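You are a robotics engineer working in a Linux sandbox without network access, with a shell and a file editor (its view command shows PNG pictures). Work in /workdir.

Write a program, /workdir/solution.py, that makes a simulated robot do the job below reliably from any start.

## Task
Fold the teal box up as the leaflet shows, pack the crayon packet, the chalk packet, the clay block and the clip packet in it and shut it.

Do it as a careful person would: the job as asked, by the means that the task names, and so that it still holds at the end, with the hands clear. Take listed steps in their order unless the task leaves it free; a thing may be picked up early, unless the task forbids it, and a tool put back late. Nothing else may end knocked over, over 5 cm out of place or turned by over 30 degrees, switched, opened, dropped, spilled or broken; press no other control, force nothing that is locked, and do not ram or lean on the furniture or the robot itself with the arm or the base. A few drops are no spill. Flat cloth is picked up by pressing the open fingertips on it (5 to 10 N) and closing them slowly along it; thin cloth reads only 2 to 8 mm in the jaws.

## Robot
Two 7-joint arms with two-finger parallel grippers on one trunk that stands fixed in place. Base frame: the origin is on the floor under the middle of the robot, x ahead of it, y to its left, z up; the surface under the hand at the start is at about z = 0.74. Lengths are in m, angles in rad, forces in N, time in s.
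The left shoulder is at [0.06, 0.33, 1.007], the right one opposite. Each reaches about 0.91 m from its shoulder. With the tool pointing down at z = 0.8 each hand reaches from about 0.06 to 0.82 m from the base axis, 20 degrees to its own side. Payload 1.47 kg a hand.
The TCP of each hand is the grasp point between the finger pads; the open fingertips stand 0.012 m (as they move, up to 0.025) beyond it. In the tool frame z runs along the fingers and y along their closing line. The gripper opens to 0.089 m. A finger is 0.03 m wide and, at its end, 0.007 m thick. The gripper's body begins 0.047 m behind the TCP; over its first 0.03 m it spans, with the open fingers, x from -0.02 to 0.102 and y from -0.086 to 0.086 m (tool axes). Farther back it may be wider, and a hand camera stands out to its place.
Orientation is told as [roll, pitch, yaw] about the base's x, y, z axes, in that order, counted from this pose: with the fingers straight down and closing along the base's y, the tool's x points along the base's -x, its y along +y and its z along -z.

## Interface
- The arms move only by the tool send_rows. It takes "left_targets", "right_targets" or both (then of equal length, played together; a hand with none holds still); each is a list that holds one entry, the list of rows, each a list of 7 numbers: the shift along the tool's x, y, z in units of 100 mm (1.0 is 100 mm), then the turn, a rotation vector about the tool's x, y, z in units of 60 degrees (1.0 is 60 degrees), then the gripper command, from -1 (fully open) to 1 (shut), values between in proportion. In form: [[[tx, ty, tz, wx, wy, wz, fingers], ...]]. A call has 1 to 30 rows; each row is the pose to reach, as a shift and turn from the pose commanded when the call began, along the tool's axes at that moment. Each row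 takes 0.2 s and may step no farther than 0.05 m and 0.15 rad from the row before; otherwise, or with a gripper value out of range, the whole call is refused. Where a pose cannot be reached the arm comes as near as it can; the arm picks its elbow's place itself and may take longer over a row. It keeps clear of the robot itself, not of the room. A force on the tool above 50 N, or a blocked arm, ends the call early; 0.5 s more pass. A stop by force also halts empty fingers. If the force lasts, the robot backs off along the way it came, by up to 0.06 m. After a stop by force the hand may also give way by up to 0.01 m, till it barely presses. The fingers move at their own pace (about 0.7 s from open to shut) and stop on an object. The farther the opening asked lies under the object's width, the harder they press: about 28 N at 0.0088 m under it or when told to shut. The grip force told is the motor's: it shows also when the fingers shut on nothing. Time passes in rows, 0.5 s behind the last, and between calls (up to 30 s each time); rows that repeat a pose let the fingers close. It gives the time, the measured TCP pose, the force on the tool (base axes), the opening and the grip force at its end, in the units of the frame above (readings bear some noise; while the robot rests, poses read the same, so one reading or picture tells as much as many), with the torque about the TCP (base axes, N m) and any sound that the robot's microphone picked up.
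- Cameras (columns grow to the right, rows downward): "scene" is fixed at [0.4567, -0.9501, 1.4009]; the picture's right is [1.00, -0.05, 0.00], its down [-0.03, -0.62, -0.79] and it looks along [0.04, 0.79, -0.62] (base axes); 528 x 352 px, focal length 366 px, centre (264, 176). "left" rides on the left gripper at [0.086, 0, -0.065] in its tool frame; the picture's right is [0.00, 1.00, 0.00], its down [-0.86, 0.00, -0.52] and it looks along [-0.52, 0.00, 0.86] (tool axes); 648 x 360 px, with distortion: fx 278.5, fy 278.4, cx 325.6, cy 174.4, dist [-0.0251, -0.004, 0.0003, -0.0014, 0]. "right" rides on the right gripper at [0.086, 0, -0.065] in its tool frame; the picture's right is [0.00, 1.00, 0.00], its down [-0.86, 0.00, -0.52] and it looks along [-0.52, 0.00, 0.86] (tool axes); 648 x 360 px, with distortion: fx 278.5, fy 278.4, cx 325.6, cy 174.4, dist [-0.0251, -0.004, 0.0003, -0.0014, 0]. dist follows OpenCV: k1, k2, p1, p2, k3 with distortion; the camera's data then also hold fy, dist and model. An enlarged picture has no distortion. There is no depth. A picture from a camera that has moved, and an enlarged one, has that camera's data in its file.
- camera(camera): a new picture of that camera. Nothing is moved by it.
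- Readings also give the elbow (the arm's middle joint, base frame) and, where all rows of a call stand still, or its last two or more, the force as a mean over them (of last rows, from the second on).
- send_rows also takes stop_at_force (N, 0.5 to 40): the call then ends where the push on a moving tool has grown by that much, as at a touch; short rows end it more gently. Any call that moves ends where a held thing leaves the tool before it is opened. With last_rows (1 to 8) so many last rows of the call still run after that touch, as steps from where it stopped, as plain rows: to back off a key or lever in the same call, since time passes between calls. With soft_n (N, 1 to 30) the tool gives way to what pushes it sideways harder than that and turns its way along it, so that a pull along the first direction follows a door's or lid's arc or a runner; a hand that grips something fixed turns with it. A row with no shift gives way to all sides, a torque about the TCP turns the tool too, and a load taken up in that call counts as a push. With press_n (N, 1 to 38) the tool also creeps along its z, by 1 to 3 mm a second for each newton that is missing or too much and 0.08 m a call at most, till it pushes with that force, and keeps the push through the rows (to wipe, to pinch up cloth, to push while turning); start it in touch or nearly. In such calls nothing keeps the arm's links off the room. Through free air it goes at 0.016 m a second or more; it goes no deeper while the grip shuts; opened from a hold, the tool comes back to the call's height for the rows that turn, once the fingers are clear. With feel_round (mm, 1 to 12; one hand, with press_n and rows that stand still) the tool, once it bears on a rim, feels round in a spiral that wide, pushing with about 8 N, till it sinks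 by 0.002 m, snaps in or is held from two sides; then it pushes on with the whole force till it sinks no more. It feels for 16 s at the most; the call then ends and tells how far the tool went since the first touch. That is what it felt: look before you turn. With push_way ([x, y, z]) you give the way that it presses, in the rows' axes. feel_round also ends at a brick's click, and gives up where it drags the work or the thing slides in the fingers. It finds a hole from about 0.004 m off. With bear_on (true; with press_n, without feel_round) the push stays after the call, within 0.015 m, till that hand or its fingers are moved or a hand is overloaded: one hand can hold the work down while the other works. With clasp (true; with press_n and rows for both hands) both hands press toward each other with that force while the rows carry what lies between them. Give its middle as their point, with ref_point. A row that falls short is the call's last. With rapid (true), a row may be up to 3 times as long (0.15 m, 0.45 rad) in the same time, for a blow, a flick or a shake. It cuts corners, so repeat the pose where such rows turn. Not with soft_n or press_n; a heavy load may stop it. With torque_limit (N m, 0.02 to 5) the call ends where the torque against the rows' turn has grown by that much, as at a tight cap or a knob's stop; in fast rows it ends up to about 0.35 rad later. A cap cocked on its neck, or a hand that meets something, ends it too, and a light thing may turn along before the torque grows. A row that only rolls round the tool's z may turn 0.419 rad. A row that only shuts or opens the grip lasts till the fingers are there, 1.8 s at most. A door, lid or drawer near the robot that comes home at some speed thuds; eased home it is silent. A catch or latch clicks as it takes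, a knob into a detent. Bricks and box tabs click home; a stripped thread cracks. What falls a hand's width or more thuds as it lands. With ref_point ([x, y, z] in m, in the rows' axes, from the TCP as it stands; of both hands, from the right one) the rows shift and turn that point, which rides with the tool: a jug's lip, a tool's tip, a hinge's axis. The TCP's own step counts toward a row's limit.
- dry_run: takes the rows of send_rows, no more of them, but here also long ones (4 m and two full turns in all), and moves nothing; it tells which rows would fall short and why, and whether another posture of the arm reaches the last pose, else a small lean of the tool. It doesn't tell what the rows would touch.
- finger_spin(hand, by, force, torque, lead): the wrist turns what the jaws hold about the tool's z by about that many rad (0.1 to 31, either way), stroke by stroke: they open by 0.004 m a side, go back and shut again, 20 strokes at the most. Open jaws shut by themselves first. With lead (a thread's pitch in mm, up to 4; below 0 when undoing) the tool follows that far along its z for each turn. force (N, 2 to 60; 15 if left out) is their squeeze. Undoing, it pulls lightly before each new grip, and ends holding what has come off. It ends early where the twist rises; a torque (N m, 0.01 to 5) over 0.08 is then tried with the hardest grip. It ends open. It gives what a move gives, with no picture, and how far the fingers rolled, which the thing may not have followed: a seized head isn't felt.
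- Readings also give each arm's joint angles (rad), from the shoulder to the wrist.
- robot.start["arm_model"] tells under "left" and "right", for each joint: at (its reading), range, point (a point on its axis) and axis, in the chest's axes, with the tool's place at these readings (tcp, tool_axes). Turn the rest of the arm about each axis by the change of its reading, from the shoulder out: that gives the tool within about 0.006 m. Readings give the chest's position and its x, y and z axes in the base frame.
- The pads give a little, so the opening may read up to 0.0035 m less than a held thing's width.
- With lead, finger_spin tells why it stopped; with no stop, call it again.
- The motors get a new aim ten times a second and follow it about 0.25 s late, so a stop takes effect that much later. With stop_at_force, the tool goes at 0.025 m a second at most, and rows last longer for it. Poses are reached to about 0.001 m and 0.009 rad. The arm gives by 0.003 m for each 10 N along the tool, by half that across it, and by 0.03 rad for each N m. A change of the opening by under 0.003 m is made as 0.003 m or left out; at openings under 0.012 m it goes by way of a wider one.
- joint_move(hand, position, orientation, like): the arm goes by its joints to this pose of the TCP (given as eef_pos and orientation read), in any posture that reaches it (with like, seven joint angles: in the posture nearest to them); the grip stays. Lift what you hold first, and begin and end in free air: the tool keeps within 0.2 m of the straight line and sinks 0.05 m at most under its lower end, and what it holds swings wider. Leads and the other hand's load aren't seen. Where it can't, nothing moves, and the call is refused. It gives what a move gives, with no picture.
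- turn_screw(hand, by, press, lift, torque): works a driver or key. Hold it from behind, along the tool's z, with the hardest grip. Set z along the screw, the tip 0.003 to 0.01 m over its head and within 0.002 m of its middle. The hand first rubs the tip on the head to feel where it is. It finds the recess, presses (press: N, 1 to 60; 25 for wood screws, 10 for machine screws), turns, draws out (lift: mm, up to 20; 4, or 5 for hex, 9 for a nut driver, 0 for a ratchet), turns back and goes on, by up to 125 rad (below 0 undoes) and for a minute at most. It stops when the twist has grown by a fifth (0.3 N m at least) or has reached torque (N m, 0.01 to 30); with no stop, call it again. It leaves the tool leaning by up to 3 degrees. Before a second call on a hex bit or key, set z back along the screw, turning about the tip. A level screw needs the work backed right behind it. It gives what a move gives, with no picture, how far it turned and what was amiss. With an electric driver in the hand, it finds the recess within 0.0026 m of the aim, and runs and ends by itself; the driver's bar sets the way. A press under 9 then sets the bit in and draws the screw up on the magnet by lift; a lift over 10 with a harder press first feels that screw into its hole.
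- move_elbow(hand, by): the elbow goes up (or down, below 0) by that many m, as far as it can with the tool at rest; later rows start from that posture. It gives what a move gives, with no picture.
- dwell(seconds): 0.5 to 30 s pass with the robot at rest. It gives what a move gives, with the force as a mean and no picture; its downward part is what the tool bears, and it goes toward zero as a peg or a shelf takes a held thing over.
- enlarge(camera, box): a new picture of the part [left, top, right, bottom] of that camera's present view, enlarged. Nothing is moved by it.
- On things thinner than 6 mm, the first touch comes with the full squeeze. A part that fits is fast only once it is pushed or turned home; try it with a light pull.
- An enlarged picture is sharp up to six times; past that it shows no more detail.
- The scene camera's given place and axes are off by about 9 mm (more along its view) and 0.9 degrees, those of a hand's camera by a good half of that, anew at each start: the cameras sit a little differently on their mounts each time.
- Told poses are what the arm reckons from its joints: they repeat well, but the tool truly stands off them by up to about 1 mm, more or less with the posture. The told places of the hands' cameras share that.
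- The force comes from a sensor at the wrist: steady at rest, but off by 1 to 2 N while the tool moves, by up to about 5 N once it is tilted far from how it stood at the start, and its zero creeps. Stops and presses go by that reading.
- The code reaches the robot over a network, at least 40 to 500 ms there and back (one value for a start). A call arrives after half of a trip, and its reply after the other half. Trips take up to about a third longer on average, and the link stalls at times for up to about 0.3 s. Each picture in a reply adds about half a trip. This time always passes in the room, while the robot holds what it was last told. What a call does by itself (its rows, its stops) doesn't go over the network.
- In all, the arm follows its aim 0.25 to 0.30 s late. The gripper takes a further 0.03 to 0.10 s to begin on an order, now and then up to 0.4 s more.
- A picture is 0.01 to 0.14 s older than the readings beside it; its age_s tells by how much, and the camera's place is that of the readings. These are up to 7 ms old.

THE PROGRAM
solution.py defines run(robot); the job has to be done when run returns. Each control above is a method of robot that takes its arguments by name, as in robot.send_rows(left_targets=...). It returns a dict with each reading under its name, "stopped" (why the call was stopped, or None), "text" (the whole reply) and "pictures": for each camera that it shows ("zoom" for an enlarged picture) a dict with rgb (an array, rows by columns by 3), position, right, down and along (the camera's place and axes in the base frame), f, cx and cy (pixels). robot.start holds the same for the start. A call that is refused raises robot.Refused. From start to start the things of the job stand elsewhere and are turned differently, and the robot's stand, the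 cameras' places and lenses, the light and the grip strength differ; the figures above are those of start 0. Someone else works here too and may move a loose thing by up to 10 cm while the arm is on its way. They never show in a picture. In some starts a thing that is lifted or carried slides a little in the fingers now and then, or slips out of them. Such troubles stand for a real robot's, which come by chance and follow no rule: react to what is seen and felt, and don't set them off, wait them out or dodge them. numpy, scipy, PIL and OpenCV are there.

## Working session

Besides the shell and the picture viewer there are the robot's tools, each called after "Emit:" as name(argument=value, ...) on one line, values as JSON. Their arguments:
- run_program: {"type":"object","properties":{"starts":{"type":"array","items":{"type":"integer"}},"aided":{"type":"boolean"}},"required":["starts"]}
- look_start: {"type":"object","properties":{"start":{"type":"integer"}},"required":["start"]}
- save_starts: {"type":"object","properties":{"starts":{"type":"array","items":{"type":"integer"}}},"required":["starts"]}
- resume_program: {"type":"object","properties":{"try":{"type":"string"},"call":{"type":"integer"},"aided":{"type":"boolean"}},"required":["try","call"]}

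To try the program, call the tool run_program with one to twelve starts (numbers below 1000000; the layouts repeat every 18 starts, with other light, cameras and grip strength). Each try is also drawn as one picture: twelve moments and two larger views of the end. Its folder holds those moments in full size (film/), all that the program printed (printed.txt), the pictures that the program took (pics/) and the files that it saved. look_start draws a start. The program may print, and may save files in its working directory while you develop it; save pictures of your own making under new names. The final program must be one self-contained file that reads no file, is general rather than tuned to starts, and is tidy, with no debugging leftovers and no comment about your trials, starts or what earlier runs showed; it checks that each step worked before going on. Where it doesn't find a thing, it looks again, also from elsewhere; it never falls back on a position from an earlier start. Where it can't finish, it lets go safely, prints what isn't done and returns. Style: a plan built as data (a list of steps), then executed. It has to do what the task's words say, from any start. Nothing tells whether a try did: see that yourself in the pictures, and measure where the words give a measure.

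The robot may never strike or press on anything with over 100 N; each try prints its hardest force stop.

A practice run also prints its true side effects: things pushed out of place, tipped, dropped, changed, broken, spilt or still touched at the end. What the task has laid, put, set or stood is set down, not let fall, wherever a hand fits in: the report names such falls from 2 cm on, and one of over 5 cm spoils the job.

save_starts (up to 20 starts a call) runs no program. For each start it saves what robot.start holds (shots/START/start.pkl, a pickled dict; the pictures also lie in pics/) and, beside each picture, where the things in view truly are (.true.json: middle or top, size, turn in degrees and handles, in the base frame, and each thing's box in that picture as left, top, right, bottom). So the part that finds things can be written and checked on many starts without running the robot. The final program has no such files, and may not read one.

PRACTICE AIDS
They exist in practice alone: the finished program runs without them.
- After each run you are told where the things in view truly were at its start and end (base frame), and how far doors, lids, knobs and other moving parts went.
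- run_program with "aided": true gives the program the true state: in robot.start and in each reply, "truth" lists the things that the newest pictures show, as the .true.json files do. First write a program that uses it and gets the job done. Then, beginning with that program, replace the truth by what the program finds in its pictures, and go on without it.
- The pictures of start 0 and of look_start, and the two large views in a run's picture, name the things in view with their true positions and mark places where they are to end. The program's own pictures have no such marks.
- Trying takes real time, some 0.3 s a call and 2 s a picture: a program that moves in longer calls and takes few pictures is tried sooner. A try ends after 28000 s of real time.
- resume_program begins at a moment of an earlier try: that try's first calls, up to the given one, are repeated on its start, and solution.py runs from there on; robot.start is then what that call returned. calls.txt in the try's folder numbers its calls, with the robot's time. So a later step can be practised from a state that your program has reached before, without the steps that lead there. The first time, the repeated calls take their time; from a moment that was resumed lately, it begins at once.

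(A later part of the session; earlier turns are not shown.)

```bash
cd /workdir; ls -R runs/002_start4 | head -60; cat runs/002_start4/calls.txt; cut -c1-600 runs/002_start4/printed.txt; python3 -c "
import json
for s in range(18):
    for c in ['scene','left','right']:
        for t in json.load(open(f'shots/{s}/pics/000_{c}.true.json'))['things']:
            if 'lid' in t['name'] or 'leaf' in t['name']: print(s,c,t)
"
```

```text
runs/002_start4:
calls.txt
film
film.png
pics
printed.txt
solution.py

runs/002_start4/film:
00_0s.png
01_0s.png
02_0s.png
03_0s.png
04_0s.png
05_0s.png
06_4s.png
07_4s.png
08_4s.png
09_4s.png
10_4s.png
11_4s.png

runs/002_start4/pics:
000_left.json
000_left.png
000_right.json
000_right.png
000_scene.json
000_scene.png
001_zoom.json
001_zoom.png
002_zoom.json
002_zoom.png
003_zoom.json
003_zoom.png
004_zoom.json
004_zoom.png
005_zoom.json
005_zoom.png
006_zoom.json
006_zoom.png
007_zoom.json
007_zoom.png
008_zoom.json
008_zoom.png
009_zoom.json
009_zoom.png
1 0.2 s enlarge
2 0.5 s enlarge
3 0.9 s enlarge
4 1.3 s enlarge
5 1.7 s enlarge
6 2.1 s enlarge
7 2.5 s enlarge
8 2.9 s enlarge
9 3.3 s enlarge
1.85 times; it has an f, cx and cy of its own
{'position': array([ 0.0834, -0.7123,  1.5327]), 'right': array([ 0.7709, -0.6369,  0.    ]), 'down': array([-0.4677, -0.5661, -0.6788]), 'along': array([ 0.4323,  0.5233, -0.7343]), 'f': 2836.9, 'cx': -211.2, 'cy': 445.9, 'age_s': 0.042, 'rgb': (352, 528, 3)}
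[{'name': 'teal box', 'centre': [0.454, -0.167, 0.741], 'size': [0.203, 0.173, 0.003], 'yaw': -165.0, 'tilt': 0, 'foot_top_z': [0.74, 0.743]}, {'name': 'crayon packet', 'centre': [0.422, 0.279, 0.757], 'size': [0.052, 0.09, 0.016], 'yaw': -109.0, 'tilt': 0, 'foot_top_z': [0.749, 0.765]}, {'name': 'teal box inside', 'top': [0.454, -0.169, 0.743], 'size': [0.176, 0.136], 'yaw': -165.0}, {'name': 'chalk packet', 'centre': [0.392, 0.194, 0.759], 'size': [0.044, 0.082, 0.02], 'yaw': -109.0, 'tilt': 0, 'foot_top_z': [0.749, 0.769]}, {'name': 'clay block', 'centre': [0.545, 0.237, 0.758], 'size': [0.
['Refused', 'start']
1 scene {'name': 'box leaflet', 'centre': [0.832, -0.285, 0.873], 'size': [0.42, 0.193, 0.265], 'yaw': -77.0, 'tilt': 0, 'foot_top_z': [0.74, 1.005], 'box': [182, 31, 345, 182]}
1 left {'name': 'box leaflet', 'centre': [0.832, -0.285, 0.873], 'size': [0.42, 0.193, 0.265], 'yaw': -77.0, 'tilt': 0, 'foot_top_z': [0.74, 1.005], 'box': [-21, 250, 223, 374]}
1 right {'name': 'box leaflet', 'centre': [0.832, -0.285, 0.873], 'size': [0.42, 0.193, 0.265], 'yaw': -77.0, 'tilt': 0, 'foot_top_z': [0.74, 1.005], 'box': [81, 182, 443, 373]}
2 scene {'name': 'teal box right lid wing', 'centre': [0.395, -0.289, 0.741], 'handles': [[0.376, -0.297, 0.741]], 'moves': 'turns', 'axis': [0.25, 0.97, 0.0], 'pivot': [0.415, -0.291, 0.741], 'now': 0.0, 'shut_open': [90.0, 0.0], 'box': [227, 252, 253, 302]}
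2 scene {'name': 'teal box lid', 'centre': [0.509, -0.315, 0.741], 'moves': 'turns', 'axis': [-0.97, 0.25, 0.0], 'pivot': [0.53, -0.236, 0.741], 'now': 0.0, 'shut_open': [90.0, 0.0], 'box': [242, 239, 337, 305]}
2 left {'name': 'teal box right lid wing', 'centre': [0.395, -0.289, 0.741], 'handles': [[0.376, -0.297, 0.741]], 'moves': 'turns', 'axis': [0.25, 0.97, 0.0], 'pivot': [0.415, -0.291, 0.741], 'now': 0.0, 'shut_open': [90.0, 0.0], 'box': [-21, 96, 13, 127]}
2 left {'name': 'teal box lid', 'centre': [0.509, -0.315, 0.741], 'moves': 'turns', 'axis': [-0.97, 0.25, 0.0], 'pivot': [0.53, -0.236, 0.741], 'now': 0.0, 'shut_open': [90.0, 0.0], 'box': [-22, 118, 45, 218]}
2 right {'name': 'teal box right lid wing', 'centre': [0.395, -0.289, 0.741], 'handles': [[0.376, -0.297, 0.741]], 'moves': 'turns', 'axis': [0.25, 0.97, 0.0], 'pivot': [0.415, -0.291, 0.741], 'now': 0.0, 'shut_open': [90.0, 0.0], 'box': [114, -1, 245, 74]}
2 right {'name': 'teal box lid', 'centre': [0.509, -0.315, 0.741], 'moves': 'turns', 'axis': [-0.97, 0.25, 0.0], 'pivot': [0.53, -0.236, 0.741], 'now': 0.0, 'shut_open': [90.0, 0.0], 'box': [106, 35, 249, 199]}
9 scene {'name': 'teal box lid', 'centre': [0.509, -0.29, 0.741], 'moves': 'turns', 'axis': [-1.0, 0.03, 0.0], 'pivot': [0.511, -0.209, 0.741], 'now': 0.0, 'shut_open': [90.0, 0.0], 'box': [235, 198, 338, 274]}
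9 left {'name': 'teal box lid', 'centre': [0.509, -0.29, 0.741], 'moves': 'turns', 'axis': [-1.0, 0.03, 0.0], 'pivot': [0.511, -0.209, 0.741], 'now': 0.0, 'shut_open': [90.0, 0.0]}
9 right {'name': 'teal box lid', 'centre': [0.509, -0.29, 0.741], 'moves': 'turns', 'axis': [-1.0, 0.03, 0.0], 'pivot': [0.511, -0.209, 0.741], 'now': 0.0, 'shut_open': [90.0, 0.0], 'box': [61, 13, 240, 178]}
11 scene {'name': 'teal box right lid wing', 'centre': [0.371, -0.5, 0.741], 'handles': [[0.354, -0.512, 0.741]], 'moves': 'turns', 'axis': [0.01, 1.0, 0.0], 'pivot': [0.392, -0.496, 0.741], 'now': 0.0, 'shut_open': [90.0, 0.0], 'box': [243, 259, 309, 321]}
11 left {'name': 'teal box right lid wing', 'centre': [0.371, -0.5, 0.741], 'handles': [[0.354, -0.512, 0.741]], 'moves': 'turns', 'axis': [0.01, 1.0, 0.0], 'pivot': [0.392, -0.496, 0.741], 'now': 0.0, 'shut_open': [90.0, 0.0]}
11 right {'name': 'teal box right lid wing', 'centre': [0.371, -0.5, 0.741], 'handles': [[0.354, -0.512, 0.741]], 'moves': 'turns', 'axis': [0.01, 1.0, 0.0], 'pivot': [0.392, -0.496, 0.741], 'now': 0.0, 'shut_open': [90.0, 0.0], 'box': [97, 53, 206, 90]}
12 scene {'name': 'teal box lid', 'centre': [0.521, -0.379, 0.741], 'moves': 'turns', 'axis': [-1.0, 0.05, 0.0], 'pivot': [0.526, -0.297, 0.741], 'now': 0.0, 'shut_open': [90.0, 0.0], 'box': [271, 112, 315, 143]}
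12 scene {'name': 'teal box left lid wing', 'centre': [0.639, -0.389, 0.741], 'handles': [[0.654, -0.402, 0.741]], 'moves': 'turns', 'axis': [-0.05, -1.0, 0.0], 'pivot': [0.618, -0.384, 0.741], 'now': 0.0, 'shut_open': [90.0, 0.0]}
12 left {'name': 'teal box lid', 'centre': [0.521, -0.379, 0.741], 'moves': 'turns', 'axis': [-1.0, 0.05, 0.0], 'pivot': [0.526, -0.297, 0.741], 'now': 0.0, 'shut_open': [90.0, 0.0], 'box': [-22, 161, 18, 226]}
12 left {'name': 'teal box left lid wing', 'centre': [0.639, -0.389, 0.741], 'handles': [[0.654, -0.402, 0.741]], 'moves': 'turns', 'axis': [-0.05, -1.0, 0.0], 'pivot': [0.618, -0.384, 0.741], 'now': 0.0, 'shut_open': [90.0, 0.0], 'box': [-21, 223, 18, 243]}
12 right {'name': 'teal box lid', 'centre': [0.521, -0.379, 0.741], 'moves': 'turns', 'axis': [-1.0, 0.05, 0.0], 'pivot': [0.526, -0.297, 0.741], 'now': 0.0, 'shut_open': [90.0, 0.0], 'box': [68, -25, 260, 151]}
12 right {'name': 'teal box left lid wing', 'centre': [0.639, -0.389, 0.741], 'handles': [[0.654, -0.402, 0.741]], 'moves': 'turns', 'axis': [-0.05, -1.0, 0.0], 'pivot': [0.618, -0.384, 0.741], 'now': 0.0, 'shut_open': [90.0, 0.0], 'box': [130, 145, 255, 180]}
14 scene {'name': 'teal box right lid wing', 'centre': [0.312, -0.238, 0.741], 'handles': [[0.292, -0.244, 0.741]], 'moves': 'turns', 'axis': [0.34, 0.94, 0.0], 'pivot': [0.332, -0.242, 0.741], 'now': 0.0, 'shut_open': [90.0, 0.0], 'box': [194, 222, 232, 288]}
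14 scene {'name': 'teal box lid', 'centre': [0.423, -0.275, 0.741], 'moves': 'turns', 'axis': [-0.94, 0.34, 0.0], 'pivot': [0.451, -0.199, 0.741], 'now': 0.0, 'shut_open': [90.0, 0.0], 'box': [207, 190, 326, 291]}
14 left {'name': 'teal box right lid wing', 'centre': [0.312, -0.238, 0.741], 'handles': [[0.292, -0.244, 0.741]], 'moves': 'turns', 'axis': [0.34, 0.94, 0.0], 'pivot': [0.332, -0.242, 0.741], 'now': 0.0, 'shut_open': [90.0, 0.0]}
14 left {'name': 'teal box lid', 'centre': [0.423, -0.275, 0.741], 'moves': 'turns', 'axis': [-0.94, 0.34, 0.0], 'pivot': [0.451, -0.199, 0.741], 'now': 0.0, 'shut_open': [90.0, 0.0]}
14 right {'name': 'teal box right lid wing', 'centre': [0.312, -0.238, 0.741], 'handles': [[0.292, -0.244, 0.741]], 'moves': 'turns', 'axis': [0.34, 0.94, 0.0], 'pivot': [0.332, -0.242, 0.741], 'now': 0.0, 'shut_open': [90.0, 0.0], 'box': [147, -16, 266, 63]}
14 right {'name': 'teal box lid', 'centre': [0.423, -0.275, 0.741], 'moves': 'turns', 'axis': [-0.94, 0.34, 0.0], 'pivot': [0.451, -0.199, 0.741], 'now': 0.0, 'shut_open': [90.0, 0.0], 'box': [137, 15, 270, 180]}
16 scene {'name': 'teal box right lid wing', 'centre': [0.292, -0.37, 0.741], 'handles': [[0.272, -0.373, 0.741]], 'moves': 'turns', 'axis': [0.51, 0.86, 0.0], 'pivot': [0.311, -0.378, 0.741], 'now': 0.0, 'shut_open': [90.0, 0.0], 'box': [208, 239, 231, 289]}
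16 left {'name': 'teal box right lid wing', 'centre': [0.292, -0.37, 0.741], 'handles': [[0.272, -0.373, 0.741]], 'moves': 'turns', 'axis': [0.51, 0.86, 0.0], 'pivot': [0.311, -0.378, 0.741], 'now': 0.0, 'shut_open': [90.0, 0.0]}
16 right {'name': 'teal box right lid wing', 'centre': [0.292, -0.37, 0.741], 'handles': [[0.272, -0.373, 0.741]], 'moves': 'turns', 'axis': [0.51, 0.86, 0.0], 'pivot': [0.311, -0.378, 0.741], 'now': 0.0, 'shut_open': [90.0, 0.0], 'box': [112, -24, 195, 24]}
17 scene {'name': 'teal box lid', 'centre': [0.517, -0.447, 0.741], 'moves': 'turns', 'axis': [-1.0, 0.03, 0.0], 'pivot': [0.519, -0.365, 0.741], 'now': 0.0, 'shut_open': [90.0, 0.0], 'box': [243, 225, 344, 313]}
17 scene {'name': 'teal box right lid wing', 'centre': [0.399, -0.447, 0.741], 'handles': [[0.382, -0.459, 0.741]], 'moves': 'turns', 'axis': [0.03, 1.0, 0.0], 'pivot': [0.42, -0.445, 0.741], 'now': 0.0, 'shut_open': [90.0, 0.0], 'box': [237, 258, 274, 313]}
17 left {'name': 'teal box lid', 'centre': [0.517, -0.447, 0.741], 'moves': 'turns', 'axis': [-1.0, 0.03, 0.0], 'pivot': [0.519, -0.365, 0.741], 'now': 0.0, 'shut_open': [90.0, 0.0], 'box': [-22, 139, 15, 198]}
17 left {'name': 'teal box right lid wing', 'centre': [0.399, -0.447, 0.741], 'handles': [[0.382, -0.459, 0.741]], 'moves': 'turns', 'axis': [0.03, 1.0, 0.0], 'pivot': [0.42, -0.445, 0.741], 'now': 0.0, 'shut_open': [90.0, 0.0]}
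17 right {'name': 'teal box lid', 'centre': [0.517, -0.447, 0.741], 'moves': 'turns', 'axis': [-1.0, 0.03, 0.0], 'pivot': [0.519, -0.365, 0.741], 'now': 0.0, 'shut_open': [90.0, 0.0], 'box': [65, 2, 254, 181]}
17 right {'name': 'teal box right lid wing', 'centre': [0.399, -0.447, 0.741], 'handles': [[0.382, -0.459, 0.741]], 'moves': 'turns', 'axis': [0.03, 1.0, 0.0], 'pivot': [0.42, -0.445, 0.741], 'now': 0.0, 'shut_open': [90.0, 0.0], 'box': [73, -25, 228, 13]}
```

```bash
cd /workdir; cat > solution.py <<'E'
import numpy as np
from PIL import Image
from scipy.spatial.transform import Rotation as Rot
R0=np.diag([-1.,1,-1])
def ori2R(o): return Rot.from_euler('xyz',o).as_matrix()@R0
def R2ori(R): return Rot.from_matrix(R@R0.T).as_euler('xyz')
def run(robot):
    st=robot.start
    def jm(hand,p,o):
        try:
            r=robot.joint_move(hand=hand,position=list(map(float,p)),orientation=list(map(float,o)))
            print(r['text'])
        except robot.Refused as e:
            print('refused',e)
    # start 1: leaflet centre 0.832,-0.285, yaw -77
    jm('right',[0.62,-0.33,1.05],[0,-0.45,0.227])
    r=robot.camera(camera='right')
    for b in ([130,0,520,220],[130,100,520,320]):
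        robot.enlarge(camera='right',box=b)
    for x in range(3):
        for y in range(3):
            robot.enlarge(camera='right',box=[150+x*110,20+y*70,150+x*110+150,20+y*70+84])
    jm('right',[0.55,-0.35,1.05],[0,0.54,0.488])
    r=robot.camera(camera='right')
    r=robot.send_rows(right_targets=[[[0,0,0,0,0,0,1]]*5])
    print(r['text'],r['pictures'].keys())
E
```

```text
(no output)
```

Emit:
run_program(starts=[1])

```text
start 1: the program ran to its end; ended at 13 s after 16 calls; force stops 0; side effects: none; picture: runs/003_start1/film.png
truly, at the start (base frame, m): teal box middle [0.495, -0.277, 0.741], turned -152.0 degrees; crayon packet middle [0.661, 0.21, 0.757], turned -175.0 degrees; teal box inside top [0.495, -0.278, 0.743], turned -152.0 degrees; chalk packet middle [0.572, 0.202, 0.759], turned -175.0 degrees; clay block middle [0.674, 0.081, 0.758], turned -175.0 degrees; clip packet middle [0.584, 0.072, 0.758], turned -175.0 degrees; teal box left side middle [0.608, -0.216, 0.741], turned to 0.0 degrees (shut 90.0, open 0.0); teal box left front ear middle [0.554, -0.117, 0.741], turned to -0.0 degrees (shut 90.0, open 0.0); teal box front wall middle [0.441, -0.177, 0.741], turned to -0.0 degrees (shut 90.0, open 0.0); teal box left back ear middle [0.661, -0.315, 0.741], turned to 0.0 degrees (shut 90.0, open 0.0); teal box wall top middle [0.427, -0.15, 0.741], turned to -0.0 degrees (shut 90.0, open 0.0); teal box inner wall middle [0.413, -0.124, 0.741], turned to -0.0 degrees (shut 90.0, open 0.0); teal box back wall middle [0.548, -0.376, 0.741], turned to -0.0 degrees (shut 90.0, open 0.0); box leaflet middle [0.832, -0.285, 0.873], turned -77.0 degrees; order board middle [0.623, 0.141, 0.744], turned -175.0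 degrees; teal box right side middle [0.382, -0.337, 0.741], turned to 0.0 degrees (shut 90.0, open 0.0)
truly, at the end (base frame, m): teal box middle [0.495, -0.277, 0.741], turned -152.0 degrees; crayon packet middle [0.661, 0.21, 0.757], turned -175.0 degrees; teal box inside top [0.495, -0.278, 0.743], turned -152.0 degrees; chalk packet middle [0.572, 0.202, 0.759], turned -175.0 degrees; clay block middle [0.674, 0.081, 0.758], turned -175.0 degrees; clip packet middle [0.584, 0.072, 0.758], turned -175.0 degrees; teal box back wall middle [0.548, -0.376, 0.741], turned to -0.0 degrees (shut 90.0, open 0.0); order board middle [0.623, 0.141, 0.744], turned -175.0 degrees; teal box left back ear middle [0.661, -0.315, 0.741], turned to 0.0 degrees (shut 90.0, open 0.0); teal box lid middle [0.599, -0.472, 0.741], turned to 0.0 degrees (shut 90.0, open 0.0); teal box right back ear middle [0.435, -0.436, 0.741], turned to 0.0 degrees (shut 90.0, open 0.0); teal box left side middle [0.608, -0.216, 0.741], turned to 0.0 degrees (shut 90.0, open 0.0); teal box right side middle [0.382, -0.337, 0.741], turned to 0.0 degrees (shut 90.0, open 0.0); teal box left lid wing middle [0.704, -0.419, 0.741], turned to 0.0 degrees (shut 90.0, open 0.0); teal box right lid wing middle [0.497, -0.53, 0.741], turned to 0.0 degrees (shut 90.0, open 0.0); box leaflet middle [0.832, -0.285, 0.873], turned -77.0 degrees
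truly, parts that move: teal box left side turns from 90 (shut) to 0 (open) degrees: 0 at the start, 0 to 0 on the way, 0 at the end; teal box left front ear turns from 90 (shut) to 0 (open) degrees: -0 at the start, -0 to -0 on the way, -0 at the end; teal box front wall turns from 90 (shut) to 0 (open) degrees: -0 at the start, -0 to -0 on the way, -0 at the end; teal box left back ear turns from 90 (shut) to 0 (open) degrees: 0 at the start, 0 to 0 on the way, 0 at the end; teal box wall top turns from 90 (shut) to 0 (open) degrees: -0 at the start, -0 to -0 on the way, -0 at the end; teal box inner wall turns from 90 (shut) to 0 (open) degrees: -0 at the start, -0 to -0 on the way, -0 at the end; teal box back wall turns from 90 (shut) to 0 (open) degrees: -0 at the start, -0 to -0 on the way, -0 at the end; teal box right side turns from 90 (shut) to 0 (open) degrees: 0 at the start, 0 to 0 on the way, 0 at the end
time_s: 1.5
left_eef_pos: [0.4408, 0.1395, 1.006]
left_orientation: [0.0, 0.0, -0.002]
left_contact_force: [-0.2, 0.0, 0.1]
left_torque: [0.0, -0.02, 0.0]
left_gripper_width: 0.0888
left_grip_force: 0.0
left_joint angles: [0.7, -0.175, -0.22, 2.11, -0.04, 1.201, -2.644]
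left_elbow: [0.067, 0.3389, 1.3038]
right_eef_pos: [0.62, -0.3304, 1.0503]
right_orientation: [-0.002, -0.454, 0.23]
right_contact_force: [-0.4, 0.4, 0.6]
right_torque: [-0.04, -0.03, 0.01]
right_gripper_width: 0.0888
right_grip_force: 0.1
right_joint angles: [-1.323, 1.15, 1.943, 1.911, -1.257, 1.347, -2.649]
right_elbow: [0.1712, -0.5699, 1.1441]
chest position: [0.0001, -0.0, 1.007]
chest axes: [[1.0, -0.0002, 0.0], [0.0002, 1.0, 0.0], [0.0, 0.0, 1.0]]
time_s: 10.2
left_eef_pos: [0.4409, 0.1403, 1.006]
left_orientation: [0.0, 0.0, 0.0]
left_contact_force: [0.0, 0.1, 0.2]
left_torque: [-0.03, 0.0, 0.01]
left_gripper_width: 0.0888
left_grip_force: 0.0
left_joint angles: [0.7, -0.175, -0.22, 2.112, -0.042, 1.201, -2.644]
left_elbow: [0.067, 0.3389, 1.3038]
right_eef_pos: [0.5502, -0.3495, 1.05]
right_orientation: [0.003, 0.535, 0.49]
right_contact_force: [0.1, 0.5, -0.6]
right_torque: [-0.1, 0.08, -0.03]
right_gripper_width: 0.0888
right_grip_force: 0.1
right_joint angles: [-2.438, -0.77, 1.986, 1.1, 0.3, 2.03, 2.292]
right_elbow: [0.258, -0.225, 1.203]
chest position: [0.0001, -0.0, 1.007]
chest axes: [[1.0, 0.0, 0.0], [0.0, 1.0, 0.0], [0.0, 0.0, 1.0]]
time_s: 13.1
left_eef_pos: [0.4409, 0.1402, 1.006]
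left_orientation: [0.0, 0.0, 0.0]
left_contact_force: [-0.1, 0.1, 0.2]
left_mean force: [-0.11, 0.0, 0.12]
left_torque: [-0.02, -0.03, 0.0]
left_gripper_width: 0.0888
left_grip_force: 0.0
left_joint angles: [0.7, -0.175, -0.22, 2.112, -0.042, 1.201, -2.644]
left_elbow: [0.067, 0.3389, 1.3038]
right_eef_pos: [0.55, -0.3498, 1.0504]
right_orientation: [0.002, 0.537, 0.49]
right_contact_force: [0.1, 0.3, -0.7]
right_mean force: [0.05, 0.25, -0.62]
right_torque: [-0.08, 0.1, -0.05]
right_gripper_width: 0.0
right_grip_force: 22.5
right_joint angles: [-2.436, -0.771, 1.986, 1.098, 0.298, 2.03, 2.292]
right_elbow: [0.2581, -0.2248, 1.2021]
right joints allow a turn about the tool's z of: [1.047, -5.585]
chest position: [0.0001, -0.0, 1.007]
chest axes: [[1.0, 0.0, 0.0], [0.0, 1.0, 0.0], [0.0, 0.0, 1.0]] dict_keys([])
```

```bash
cd /workdir; ls runs/003_start1/pics; cat > mont.py <<'E'
import sys
from PIL import Image
def mont(files,out,cols=3,scale=1.0):
    ims=[Image.open(f).convert('RGB') for f in files]
    if scale!=1: ims=[i.resize((int(i.width*scale),int(i.height*scale)),Image.LANCZOS) for i in ims]
    w=max(i.width for i in ims);h=max(i.height for i in ims)
    W=Image.new('RGB',(w*cols,h*((len(ims)+cols-1)//cols)))
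    for k,i in enumerate(ims): W.paste(i,((k%cols)*w,(k//cols)*h))
    W.save(out)
if __name__=='__main__':
    mont(sys.argv[4:],sys.argv[1],int(sys.argv[2]),float(sys.argv[3]))
E
python3 mont.py v/a.png 3 1 $(ls runs/003_start1/pics/*.png | grep -v 000_)
```

```text
000_left.json
000_left.png
000_right.json
000_right.png
000_scene.json
000_scene.png
002_right.json
002_right.png
003_zoom.json
003_zoom.png
004_zoom.json
004_zoom.png
005_zoom.json
005_zoom.png
006_zoom.json
006_zoom.png
007_zoom.json
007_zoom.png
008_zoom.json
008_zoom.png
009_zoom.json
009_zoom.png
010_zoom.json
010_zoom.png
011_zoom.json
011_zoom.png
012_zoom.json
012_zoom.png
013_zoom.json
013_zoom.png
016_right.json
016_right.png
```

View /workdir/v/a.png

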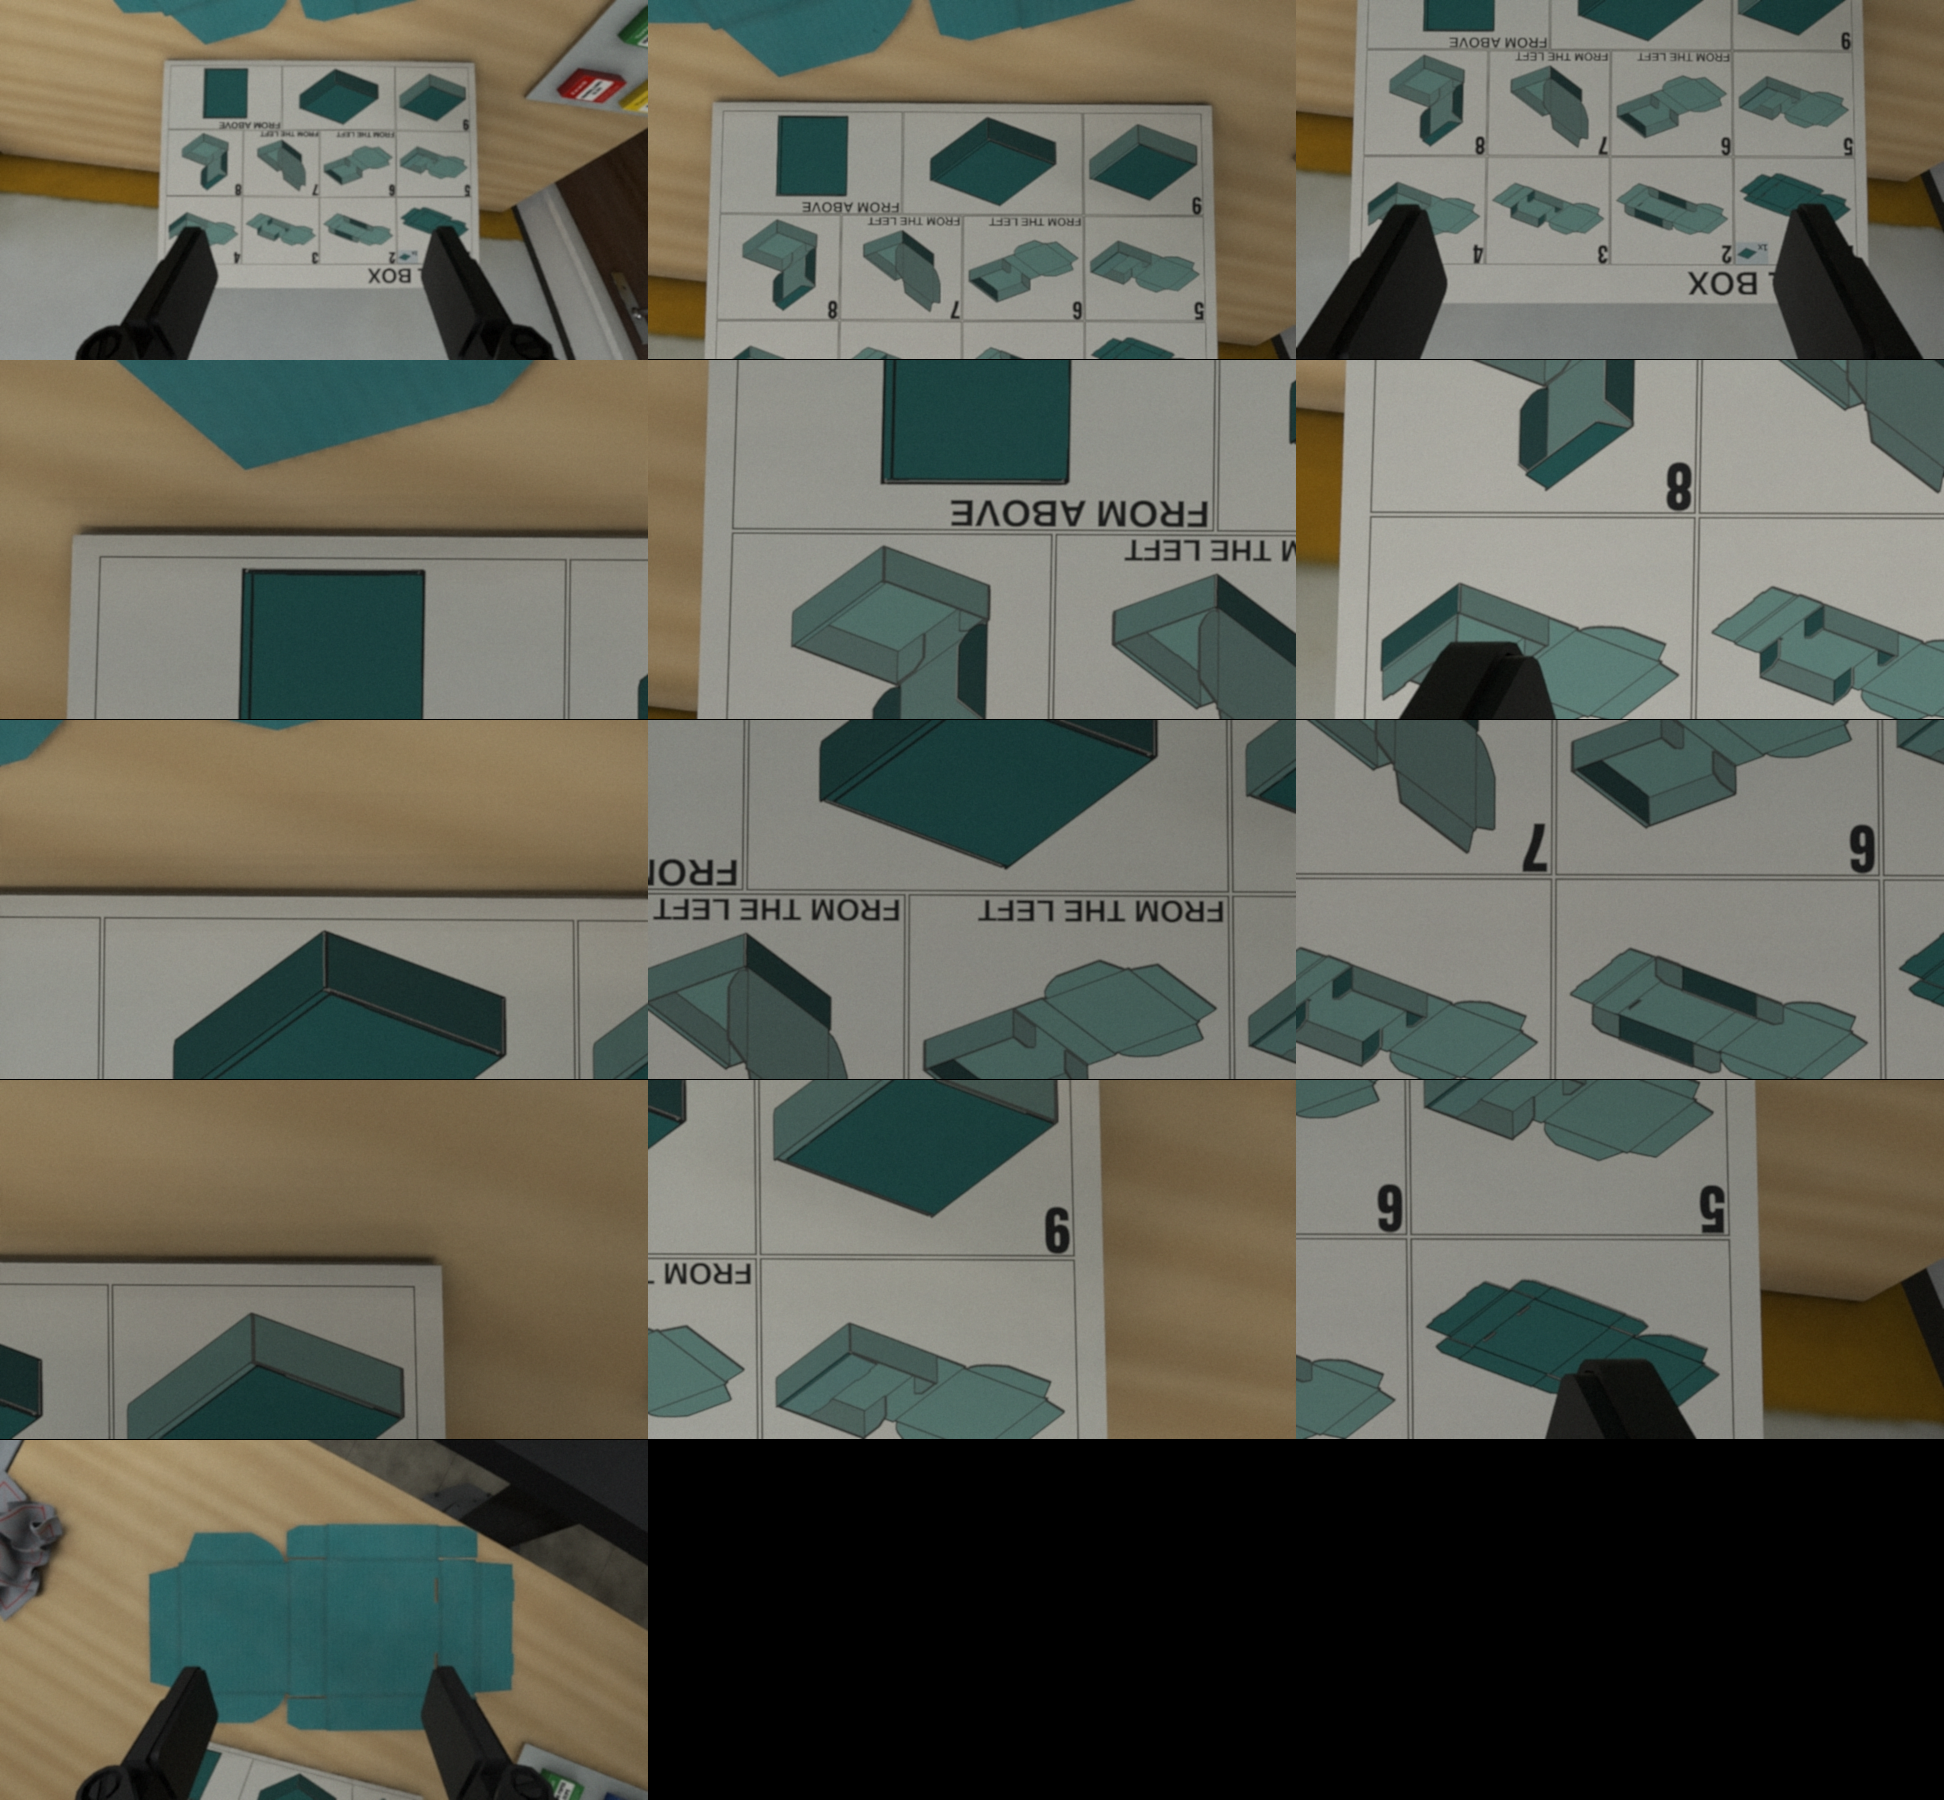

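```bash
cd /workdir; cat > solution.py <<'E'
import numpy as np, pickle
from PIL import Image
from scipy.spatial.transform import Rotation as Rot
def run(robot):
    st=robot.start
    def jm(hand,p,o):
        try:
            r=robot.joint_move(hand=hand,position=list(map(float,p)),orientation=list(map(float,o)))
        except robot.Refused as e:
            print('refused',e)
    jm('right',[0.66,-0.325,1.08],[0,-0.45,0.227])
    r=robot.camera(camera='right')
    for x in range(4):
        for y in range(2):
            robot.enlarge(camera='right',box=[150+x*80,100+y*65,150+x*80+120,100+y*65+67])
    jm('right',[0.52,-0.35,1.0],[0,0.54,0.488])
    r=robot.camera(camera='right')
    print(r['truth'])
    pics=[]
    for p in ([0.50,-0.35,0.98],[0.42,-0.2,0.98],[0.58,-0.5,0.98]):
      jm('right',p,[0,0.54,0.488])
      r=robot.camera(camera='right')
      print(r['truth'])
      for x in range(2):
        for y in range(2):
            r=robot.enlarge(camera='right',box=[150+x*170,50+y*110,150+x*170+200,50+y*110+112])
            pics.append(r['pictures']['zoom'])
    pickle.dump(pics,open('blank.pkl','wb'))
E
```

```text
(no output)
```

Emit:
run_program(starts=[1], aided=true)

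```text
start 1: the program ran to its end; ended at 19 s after 30 calls; force stops 0; side effects: none; picture: runs/004_start1/film.png
truly, at the start (base frame, m): teal box middle [0.495, -0.277, 0.741], turned -152.0 degrees; crayon packet middle [0.661, 0.21, 0.757], turned -175.0 degrees; teal box inside top [0.495, -0.278, 0.743], turned -152.0 degrees; chalk packet middle [0.572, 0.202, 0.759], turned -175.0 degrees; clay block middle [0.674, 0.081, 0.758], turned -175.0 degrees; clip packet middle [0.584, 0.072, 0.758], turned -175.0 degrees; teal box left side middle [0.608, -0.216, 0.741], turned to 0.0 degrees (shut 90.0, open 0.0); teal box left front ear middle [0.554, -0.117, 0.741], turned to -0.0 degrees (shut 90.0, open 0.0); teal box front wall middle [0.441, -0.177, 0.741], turned to -0.0 degrees (shut 90.0, open 0.0); teal box left back ear middle [0.661, -0.315, 0.741], turned to 0.0 degrees (shut 90.0, open 0.0); teal box wall top middle [0.427, -0.15, 0.741], turned to -0.0 degrees (shut 90.0, open 0.0); teal box inner wall middle [0.413, -0.124, 0.741], turned to -0.0 degrees (shut 90.0, open 0.0); teal box back wall middle [0.548, -0.376, 0.741], turned to -0.0 degrees (shut 90.0, open 0.0); box leaflet middle [0.832, -0.285, 0.873], turned -77.0 degrees; order board middle [0.623, 0.141, 0.744], turned -175.0 degrees; teal box right side middle [0.382, -0.337, 0.741], turned to 0.0 degrees (shut 90.0, open 0.0)
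truly, at the end (base frame, m): teal box middle [0.495, -0.277, 0.741], turned -152.0 degrees; crayon packet middle [0.661, 0.21, 0.757], turned -175.0 degrees; teal box inside top [0.495, -0.278, 0.743], turned -152.0 degrees; chalk packet middle [0.572, 0.202, 0.759], turned -175.0 degrees; clay block middle [0.674, 0.081, 0.758], turned -175.0 degrees; clip packet middle [0.584, 0.072, 0.758], turned -175.0 degrees; teal box lid middle [0.599, -0.472, 0.741], turned to 0.0 degrees (shut 90.0, open 0.0); teal box right lid wing middle [0.497, -0.53, 0.741], turned to 0.0 degrees (shut 90.0, open 0.0); teal box lid flap middle [0.648, -0.563, 0.741], turned to 0.0 degrees (shut 90.0, open 0.0); teal box back wall middle [0.548, -0.376, 0.741], turned to -0.0 degrees (shut 90.0, open 0.0); teal box left lid wing middle [0.704, -0.419, 0.741], turned to 0.0 degrees (shut 90.0, open 0.0); teal box right back ear middle [0.435, -0.436, 0.741], turned to 0.0 degrees (shut 90.0, open 0.0); teal box left back ear middle [0.661, -0.315, 0.741], turned to 0.0 degrees (shut 90.0, open 0.0); order board middle [0.623, 0.141, 0.744], turned -175.0 degrees; teal box right side middle [0.382, -0.337, 0.741], turned to 0.0 degrees (shut 90.0, open 0.0); box leaflet middle [0.832, -0.285, 0.873], turned -77.0 degrees
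truly, parts that move: teal box left side turns from 90 (shut) to 0 (open) degrees: 0 at the start, 0 to 0 on the way, 0 at the end; teal box left front ear turns from 90 (shut) to 0 (open) degrees: -0 at the start, -0 to -0 on the way, -0 at the end; teal box front wall turns from 90 (shut) to 0 (open) degrees: -0 at the start, -0 to -0 on the way, -0 at the end; teal box left back ear turns from 90 (shut) to 0 (open) degrees: 0 at the start, 0 to 0 on the way, 0 at the end; teal box wall top turns from 90 (shut) to 0 (open) degrees: -0 at the start, -0 to -0 on the way, -0 at the end; teal box inner wall turns from 90 (shut) to 0 (open) degrees: -0 at the start, -0 to -0 on the way, -0 at the end; teal box back wall turns from 90 (shut) to 0 (open) degrees: -0 at the start, -0 to -0 on the way, -0 at the end; teal box right side turns from 90 (shut) to 0 (open) degrees: 0 at the start, 0 to 0 on the way, 0 at the end
op_z': [0.749, 0.765]}, {'name': 'teal box inside', 'top': [0.495, -0.278, 0.743], 'size': [0.176, 0.136], 'yaw': -152.0}, {'name': 'chalk packet', 'centre': [0.572, 0.202, 0.759], 'size': [0.044, 0.082, 0.02], 'yaw': -175.0, 'tilt': 0, 'foot_top_z': [0.749, 0.769]}, {'name': 'clay block', 'centre': [0.674, 0.081, 0.758], 'size': [0.04, 0.075, 0.018], 'yaw': -175.0, 'tilt': 0, 'foot_top_z': [0.749, 0.767]}, {'name': 'clip packet', 'centre': [0.584, 0.072, 0.758], 'size': [0.04, 0.06, 0.018], 'yaw': -175.0, 'tilt': 0, 'foot_top_z': [0.749, 0.767]}, {'name': 'teal box lid', 'centre': [0.599, -0.472, 0.741], 'moves': 'turns', 'axis': [-0.88, -0.47, 0.0], 'pivot': [0.56, -0.4, 0.741], 'now': 0.0, 'shut_open': [90.0, 0.0]}, {'name': 'teal box right lid wing', 'centre': [0.497, -0.53, 0.741], 'handles': [[0.488, -0.549, 0.741]], 'moves': 'turns', 'axis': [-0.47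, 0.88, 0.0], 'pivot': [0.514, -0.517, 0.741], 'now': 0.0, 'shut_open': [90.0, 0.0]}, {'name': 'teal box lid flap', 'centre': [0.648, -0.563, 0.741], 'handles': [[0.655, -0.576, 0.741]], 'moves': 'turns', 'axis': [-0.88, -0.47, 0.0], 'pivot': [0.637, -0.543, 0.741], 'now': 0.0, 'shut_open': [90.0, 0.0]}, {'name': 'teal box back wall', 'centre': [0.548, -0.376, 0.741], 'moves': 'turns', 'axis': [-0.88, -0.47, 0.0], 'pivot': [0.535, -0.353, 0.741], 'now': -0.0, 'shut_open': [90.0, 0.0]}, {'name': 'teal box left lid wing', 'centre': [0.704, -0.419, 0.741], 'handles': [[0.725, -0.422, 0.741]], 'moves': 'turns', 'axis': [0.47, -0.88, 0.0], 'pivot': [0.685, -0.426, 0.741], 'now': 0.0, 'shut_open': [90.0, 0.0]}, {'name': 'teal box right back ear', 'centre': [0.435, -0.436, 0.741], 'handles': [[0.449, -0.454, 0.741]], 'moves': 'turns', 'axis': [-0.88, -0.47, 0.0], 'pivot': [0.42, -0.411, 0.741], 'now': 0.0, 'shut_open': [90.0, 0.0]}, {'name': 'teal box left back ear', 'centre': [0.661, -0.315, 0.741], 'handles': [[0.662, -0.34, 0.741]], 'moves': 'turns', 'axis': [-0.88, -0.47, 0.0], 'pivot': [0.647, -0.289, 0.741], 'now': 0.0, 'shut_open': [90.0, 0.0]}, {'name': 'order board', 'centre': [0.623, 0.141, 0.744], 'size': [0.18, 0.27, 0.009], 'yaw': -175.0, 'tilt': 0, 'foot_top_z': [0.74, 0.749]}, {'name': 'teal box right side', 'centre': [0.382, -0.337, 0.741], 'moves': 'turns', 'axis': [-0.47, 0.88, 0.0], 'pivot': [0.405, -0.324, 0.741], 'now': 0.0, 'shut_open': [90.0, 0.0]}, {'name': 'box leaflet', 'centre': [0.832, -0.285, 0.873], 'size': [0.42, 0.193, 0.265], 'yaw': -77.0, 'tilt': 0, 'foot_top_z': [0.74, 1.005]}]
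```

```bash
cd /workdir; ls runs/004_start1 runs/004_start1/pics | grep -v json | tr '\n' ' '; python3 - <<'E'
from PIL import Image
import glob
fs=sorted(glob.glob('runs/004_start1/pics/*zoom.png'))[:8]
W=Image.new('RGB',(648*2,360*4))
for k,f in enumerate(fs):
    W.paste(Image.open(f).rotate(180),(((k%2))*648,(3-k//2)*360))
W.save('v/a.png')
E
```

```text
runs/004_start1: blank.pkl calls.txt film film.png pics printed.txt solution.py  runs/004_start1/pics: 000_left.png 000_right.png 000_scene.png 002_right.png 003_zoom.png 004_zoom.png 005_zoom.png 006_zoom.png 007_zoom.png 008_zoom.png 009_zoom.png 010_zoom.png 013_right.png 015_right.png 016_zoom.png 017_zoom.png 018_zoom.png 019_zoom.png 021_right.png 022_zoom.png 023_zoom.png 024_zoom.png 025_zoom.png 028_right.png 029_zoom.png 030_zoom.png 031_zoom.png 032_zoom.png 
```

View /workdir/v/a.png

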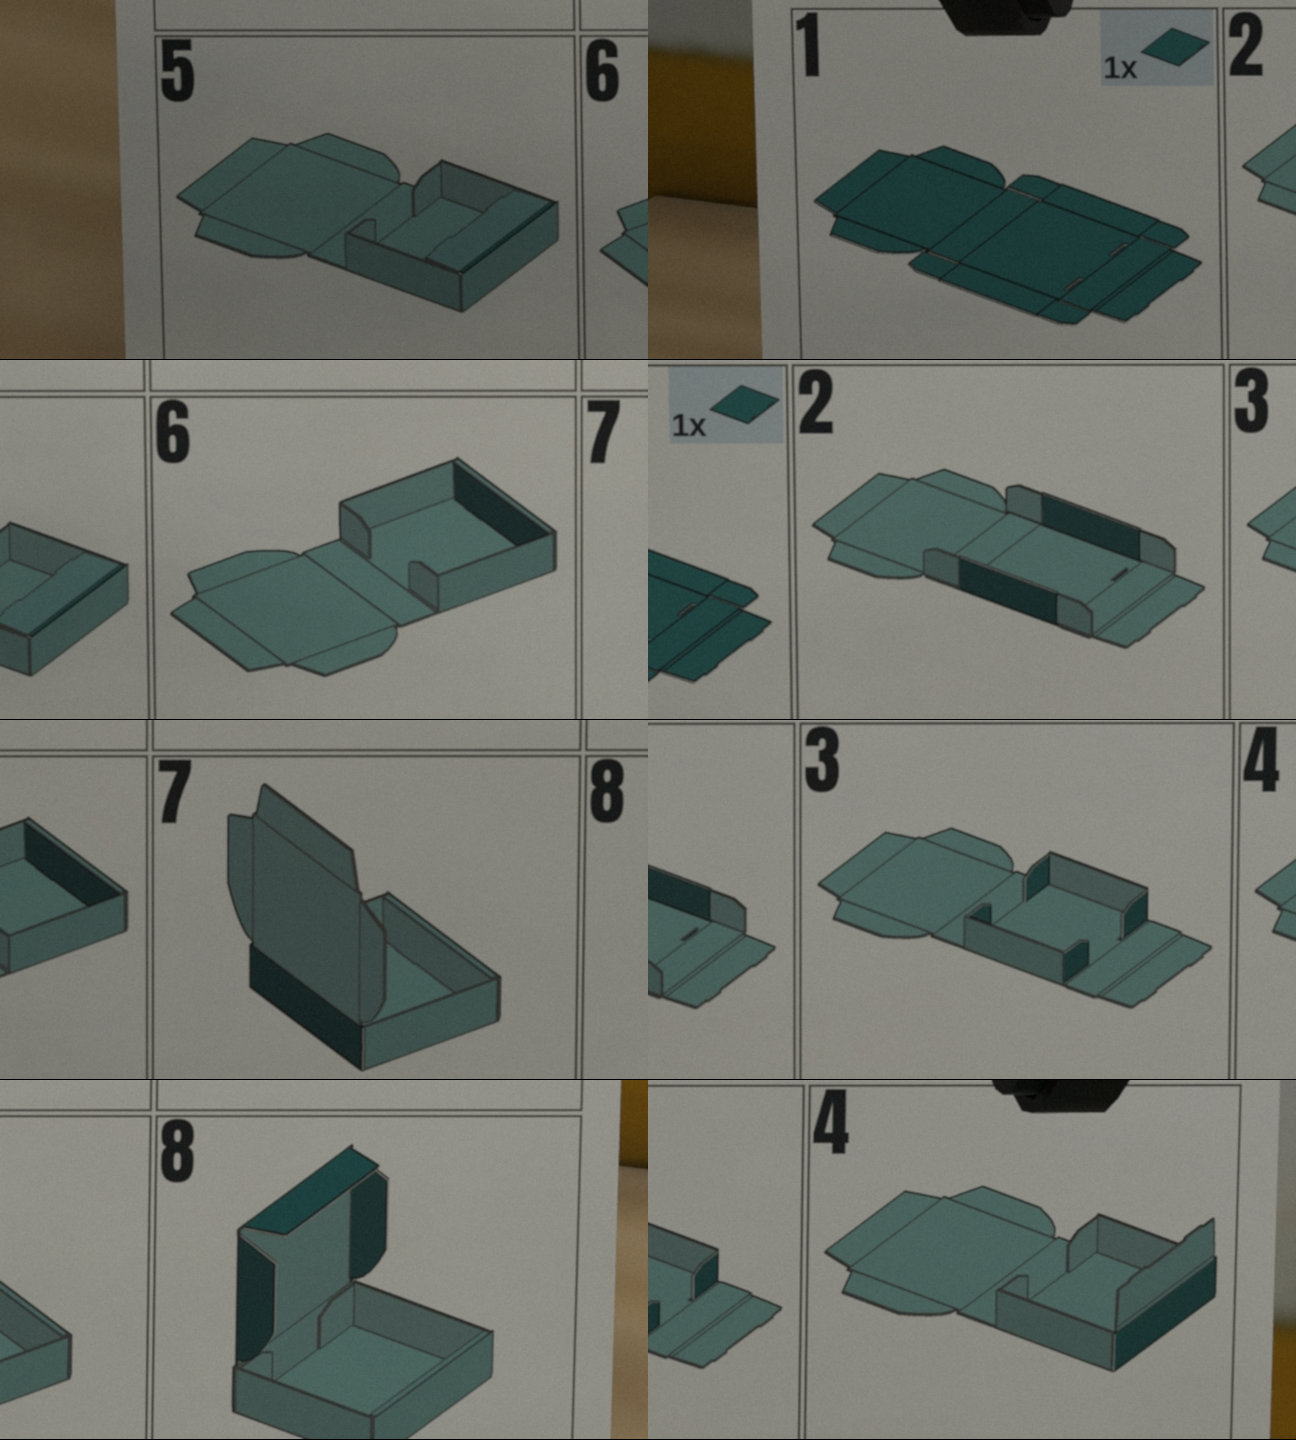

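```bash
cd /workdir; python3 - <<'E'
import pickle,numpy as np,cv2
P=pickle.load(open('runs/004_start1/blank.pkl','rb'))
c=np.array([0.495,-0.277]);th=np.radians(28)
u=np.array([np.cos(th),np.sin(th)]);v=np.array([-np.sin(th),np.cos(th)])
s=0.0004
V,U=np.meshgrid(np.arange(-0.38,0.24,s),np.arange(-0.18,0.18,s))
X=np.stack([c[0]+U*u[0]+V*v[0],c[1]+U*u[1]+V*v[1],0*U+0.743],-1)
for g in range(3):
  out=np.zeros(U.shape+(3,),np.uint8)
  for p in P[g*4:g*4+4]:
    d=X-p['position']; z=d@p['along']
    x=(d@p['right'])/z*p['f']+p['cx']; y=(d@p['down'])/z*p['f']+p['cy']
    im=cv2.remap(p['rgb'],x.astype('f4'),y.astype('f4'),cv2.INTER_CUBIC)
    m=(x>1)&(x<646)&(y>1)&(y<358)
    out[m]=im[m]
  for a in np.arange(-0.35,0.24,0.05):
    px=int((a+0.38)/s); cv2.line(out,(px,0),(px,12),(255,255,0)); cv2.putText(out,f'{a:.2f}',(px-15,25),0,0.4,(255,255,0))
  for a in np.arange(-0.15,0.18,0.05):
    px=int((a+0.18)/s); cv2.line(out,(0,px),(12,px),(255,255,0)); cv2.putText(out,f'{a:.2f}',(14,px+4),0,0.4,(255,255,0))
  cv2.imwrite(f'v/ortho{g}.png',np.clip(out[...,::-1]*1.4,0,255).astype('u1'))
E
```

```text
(no output)
```

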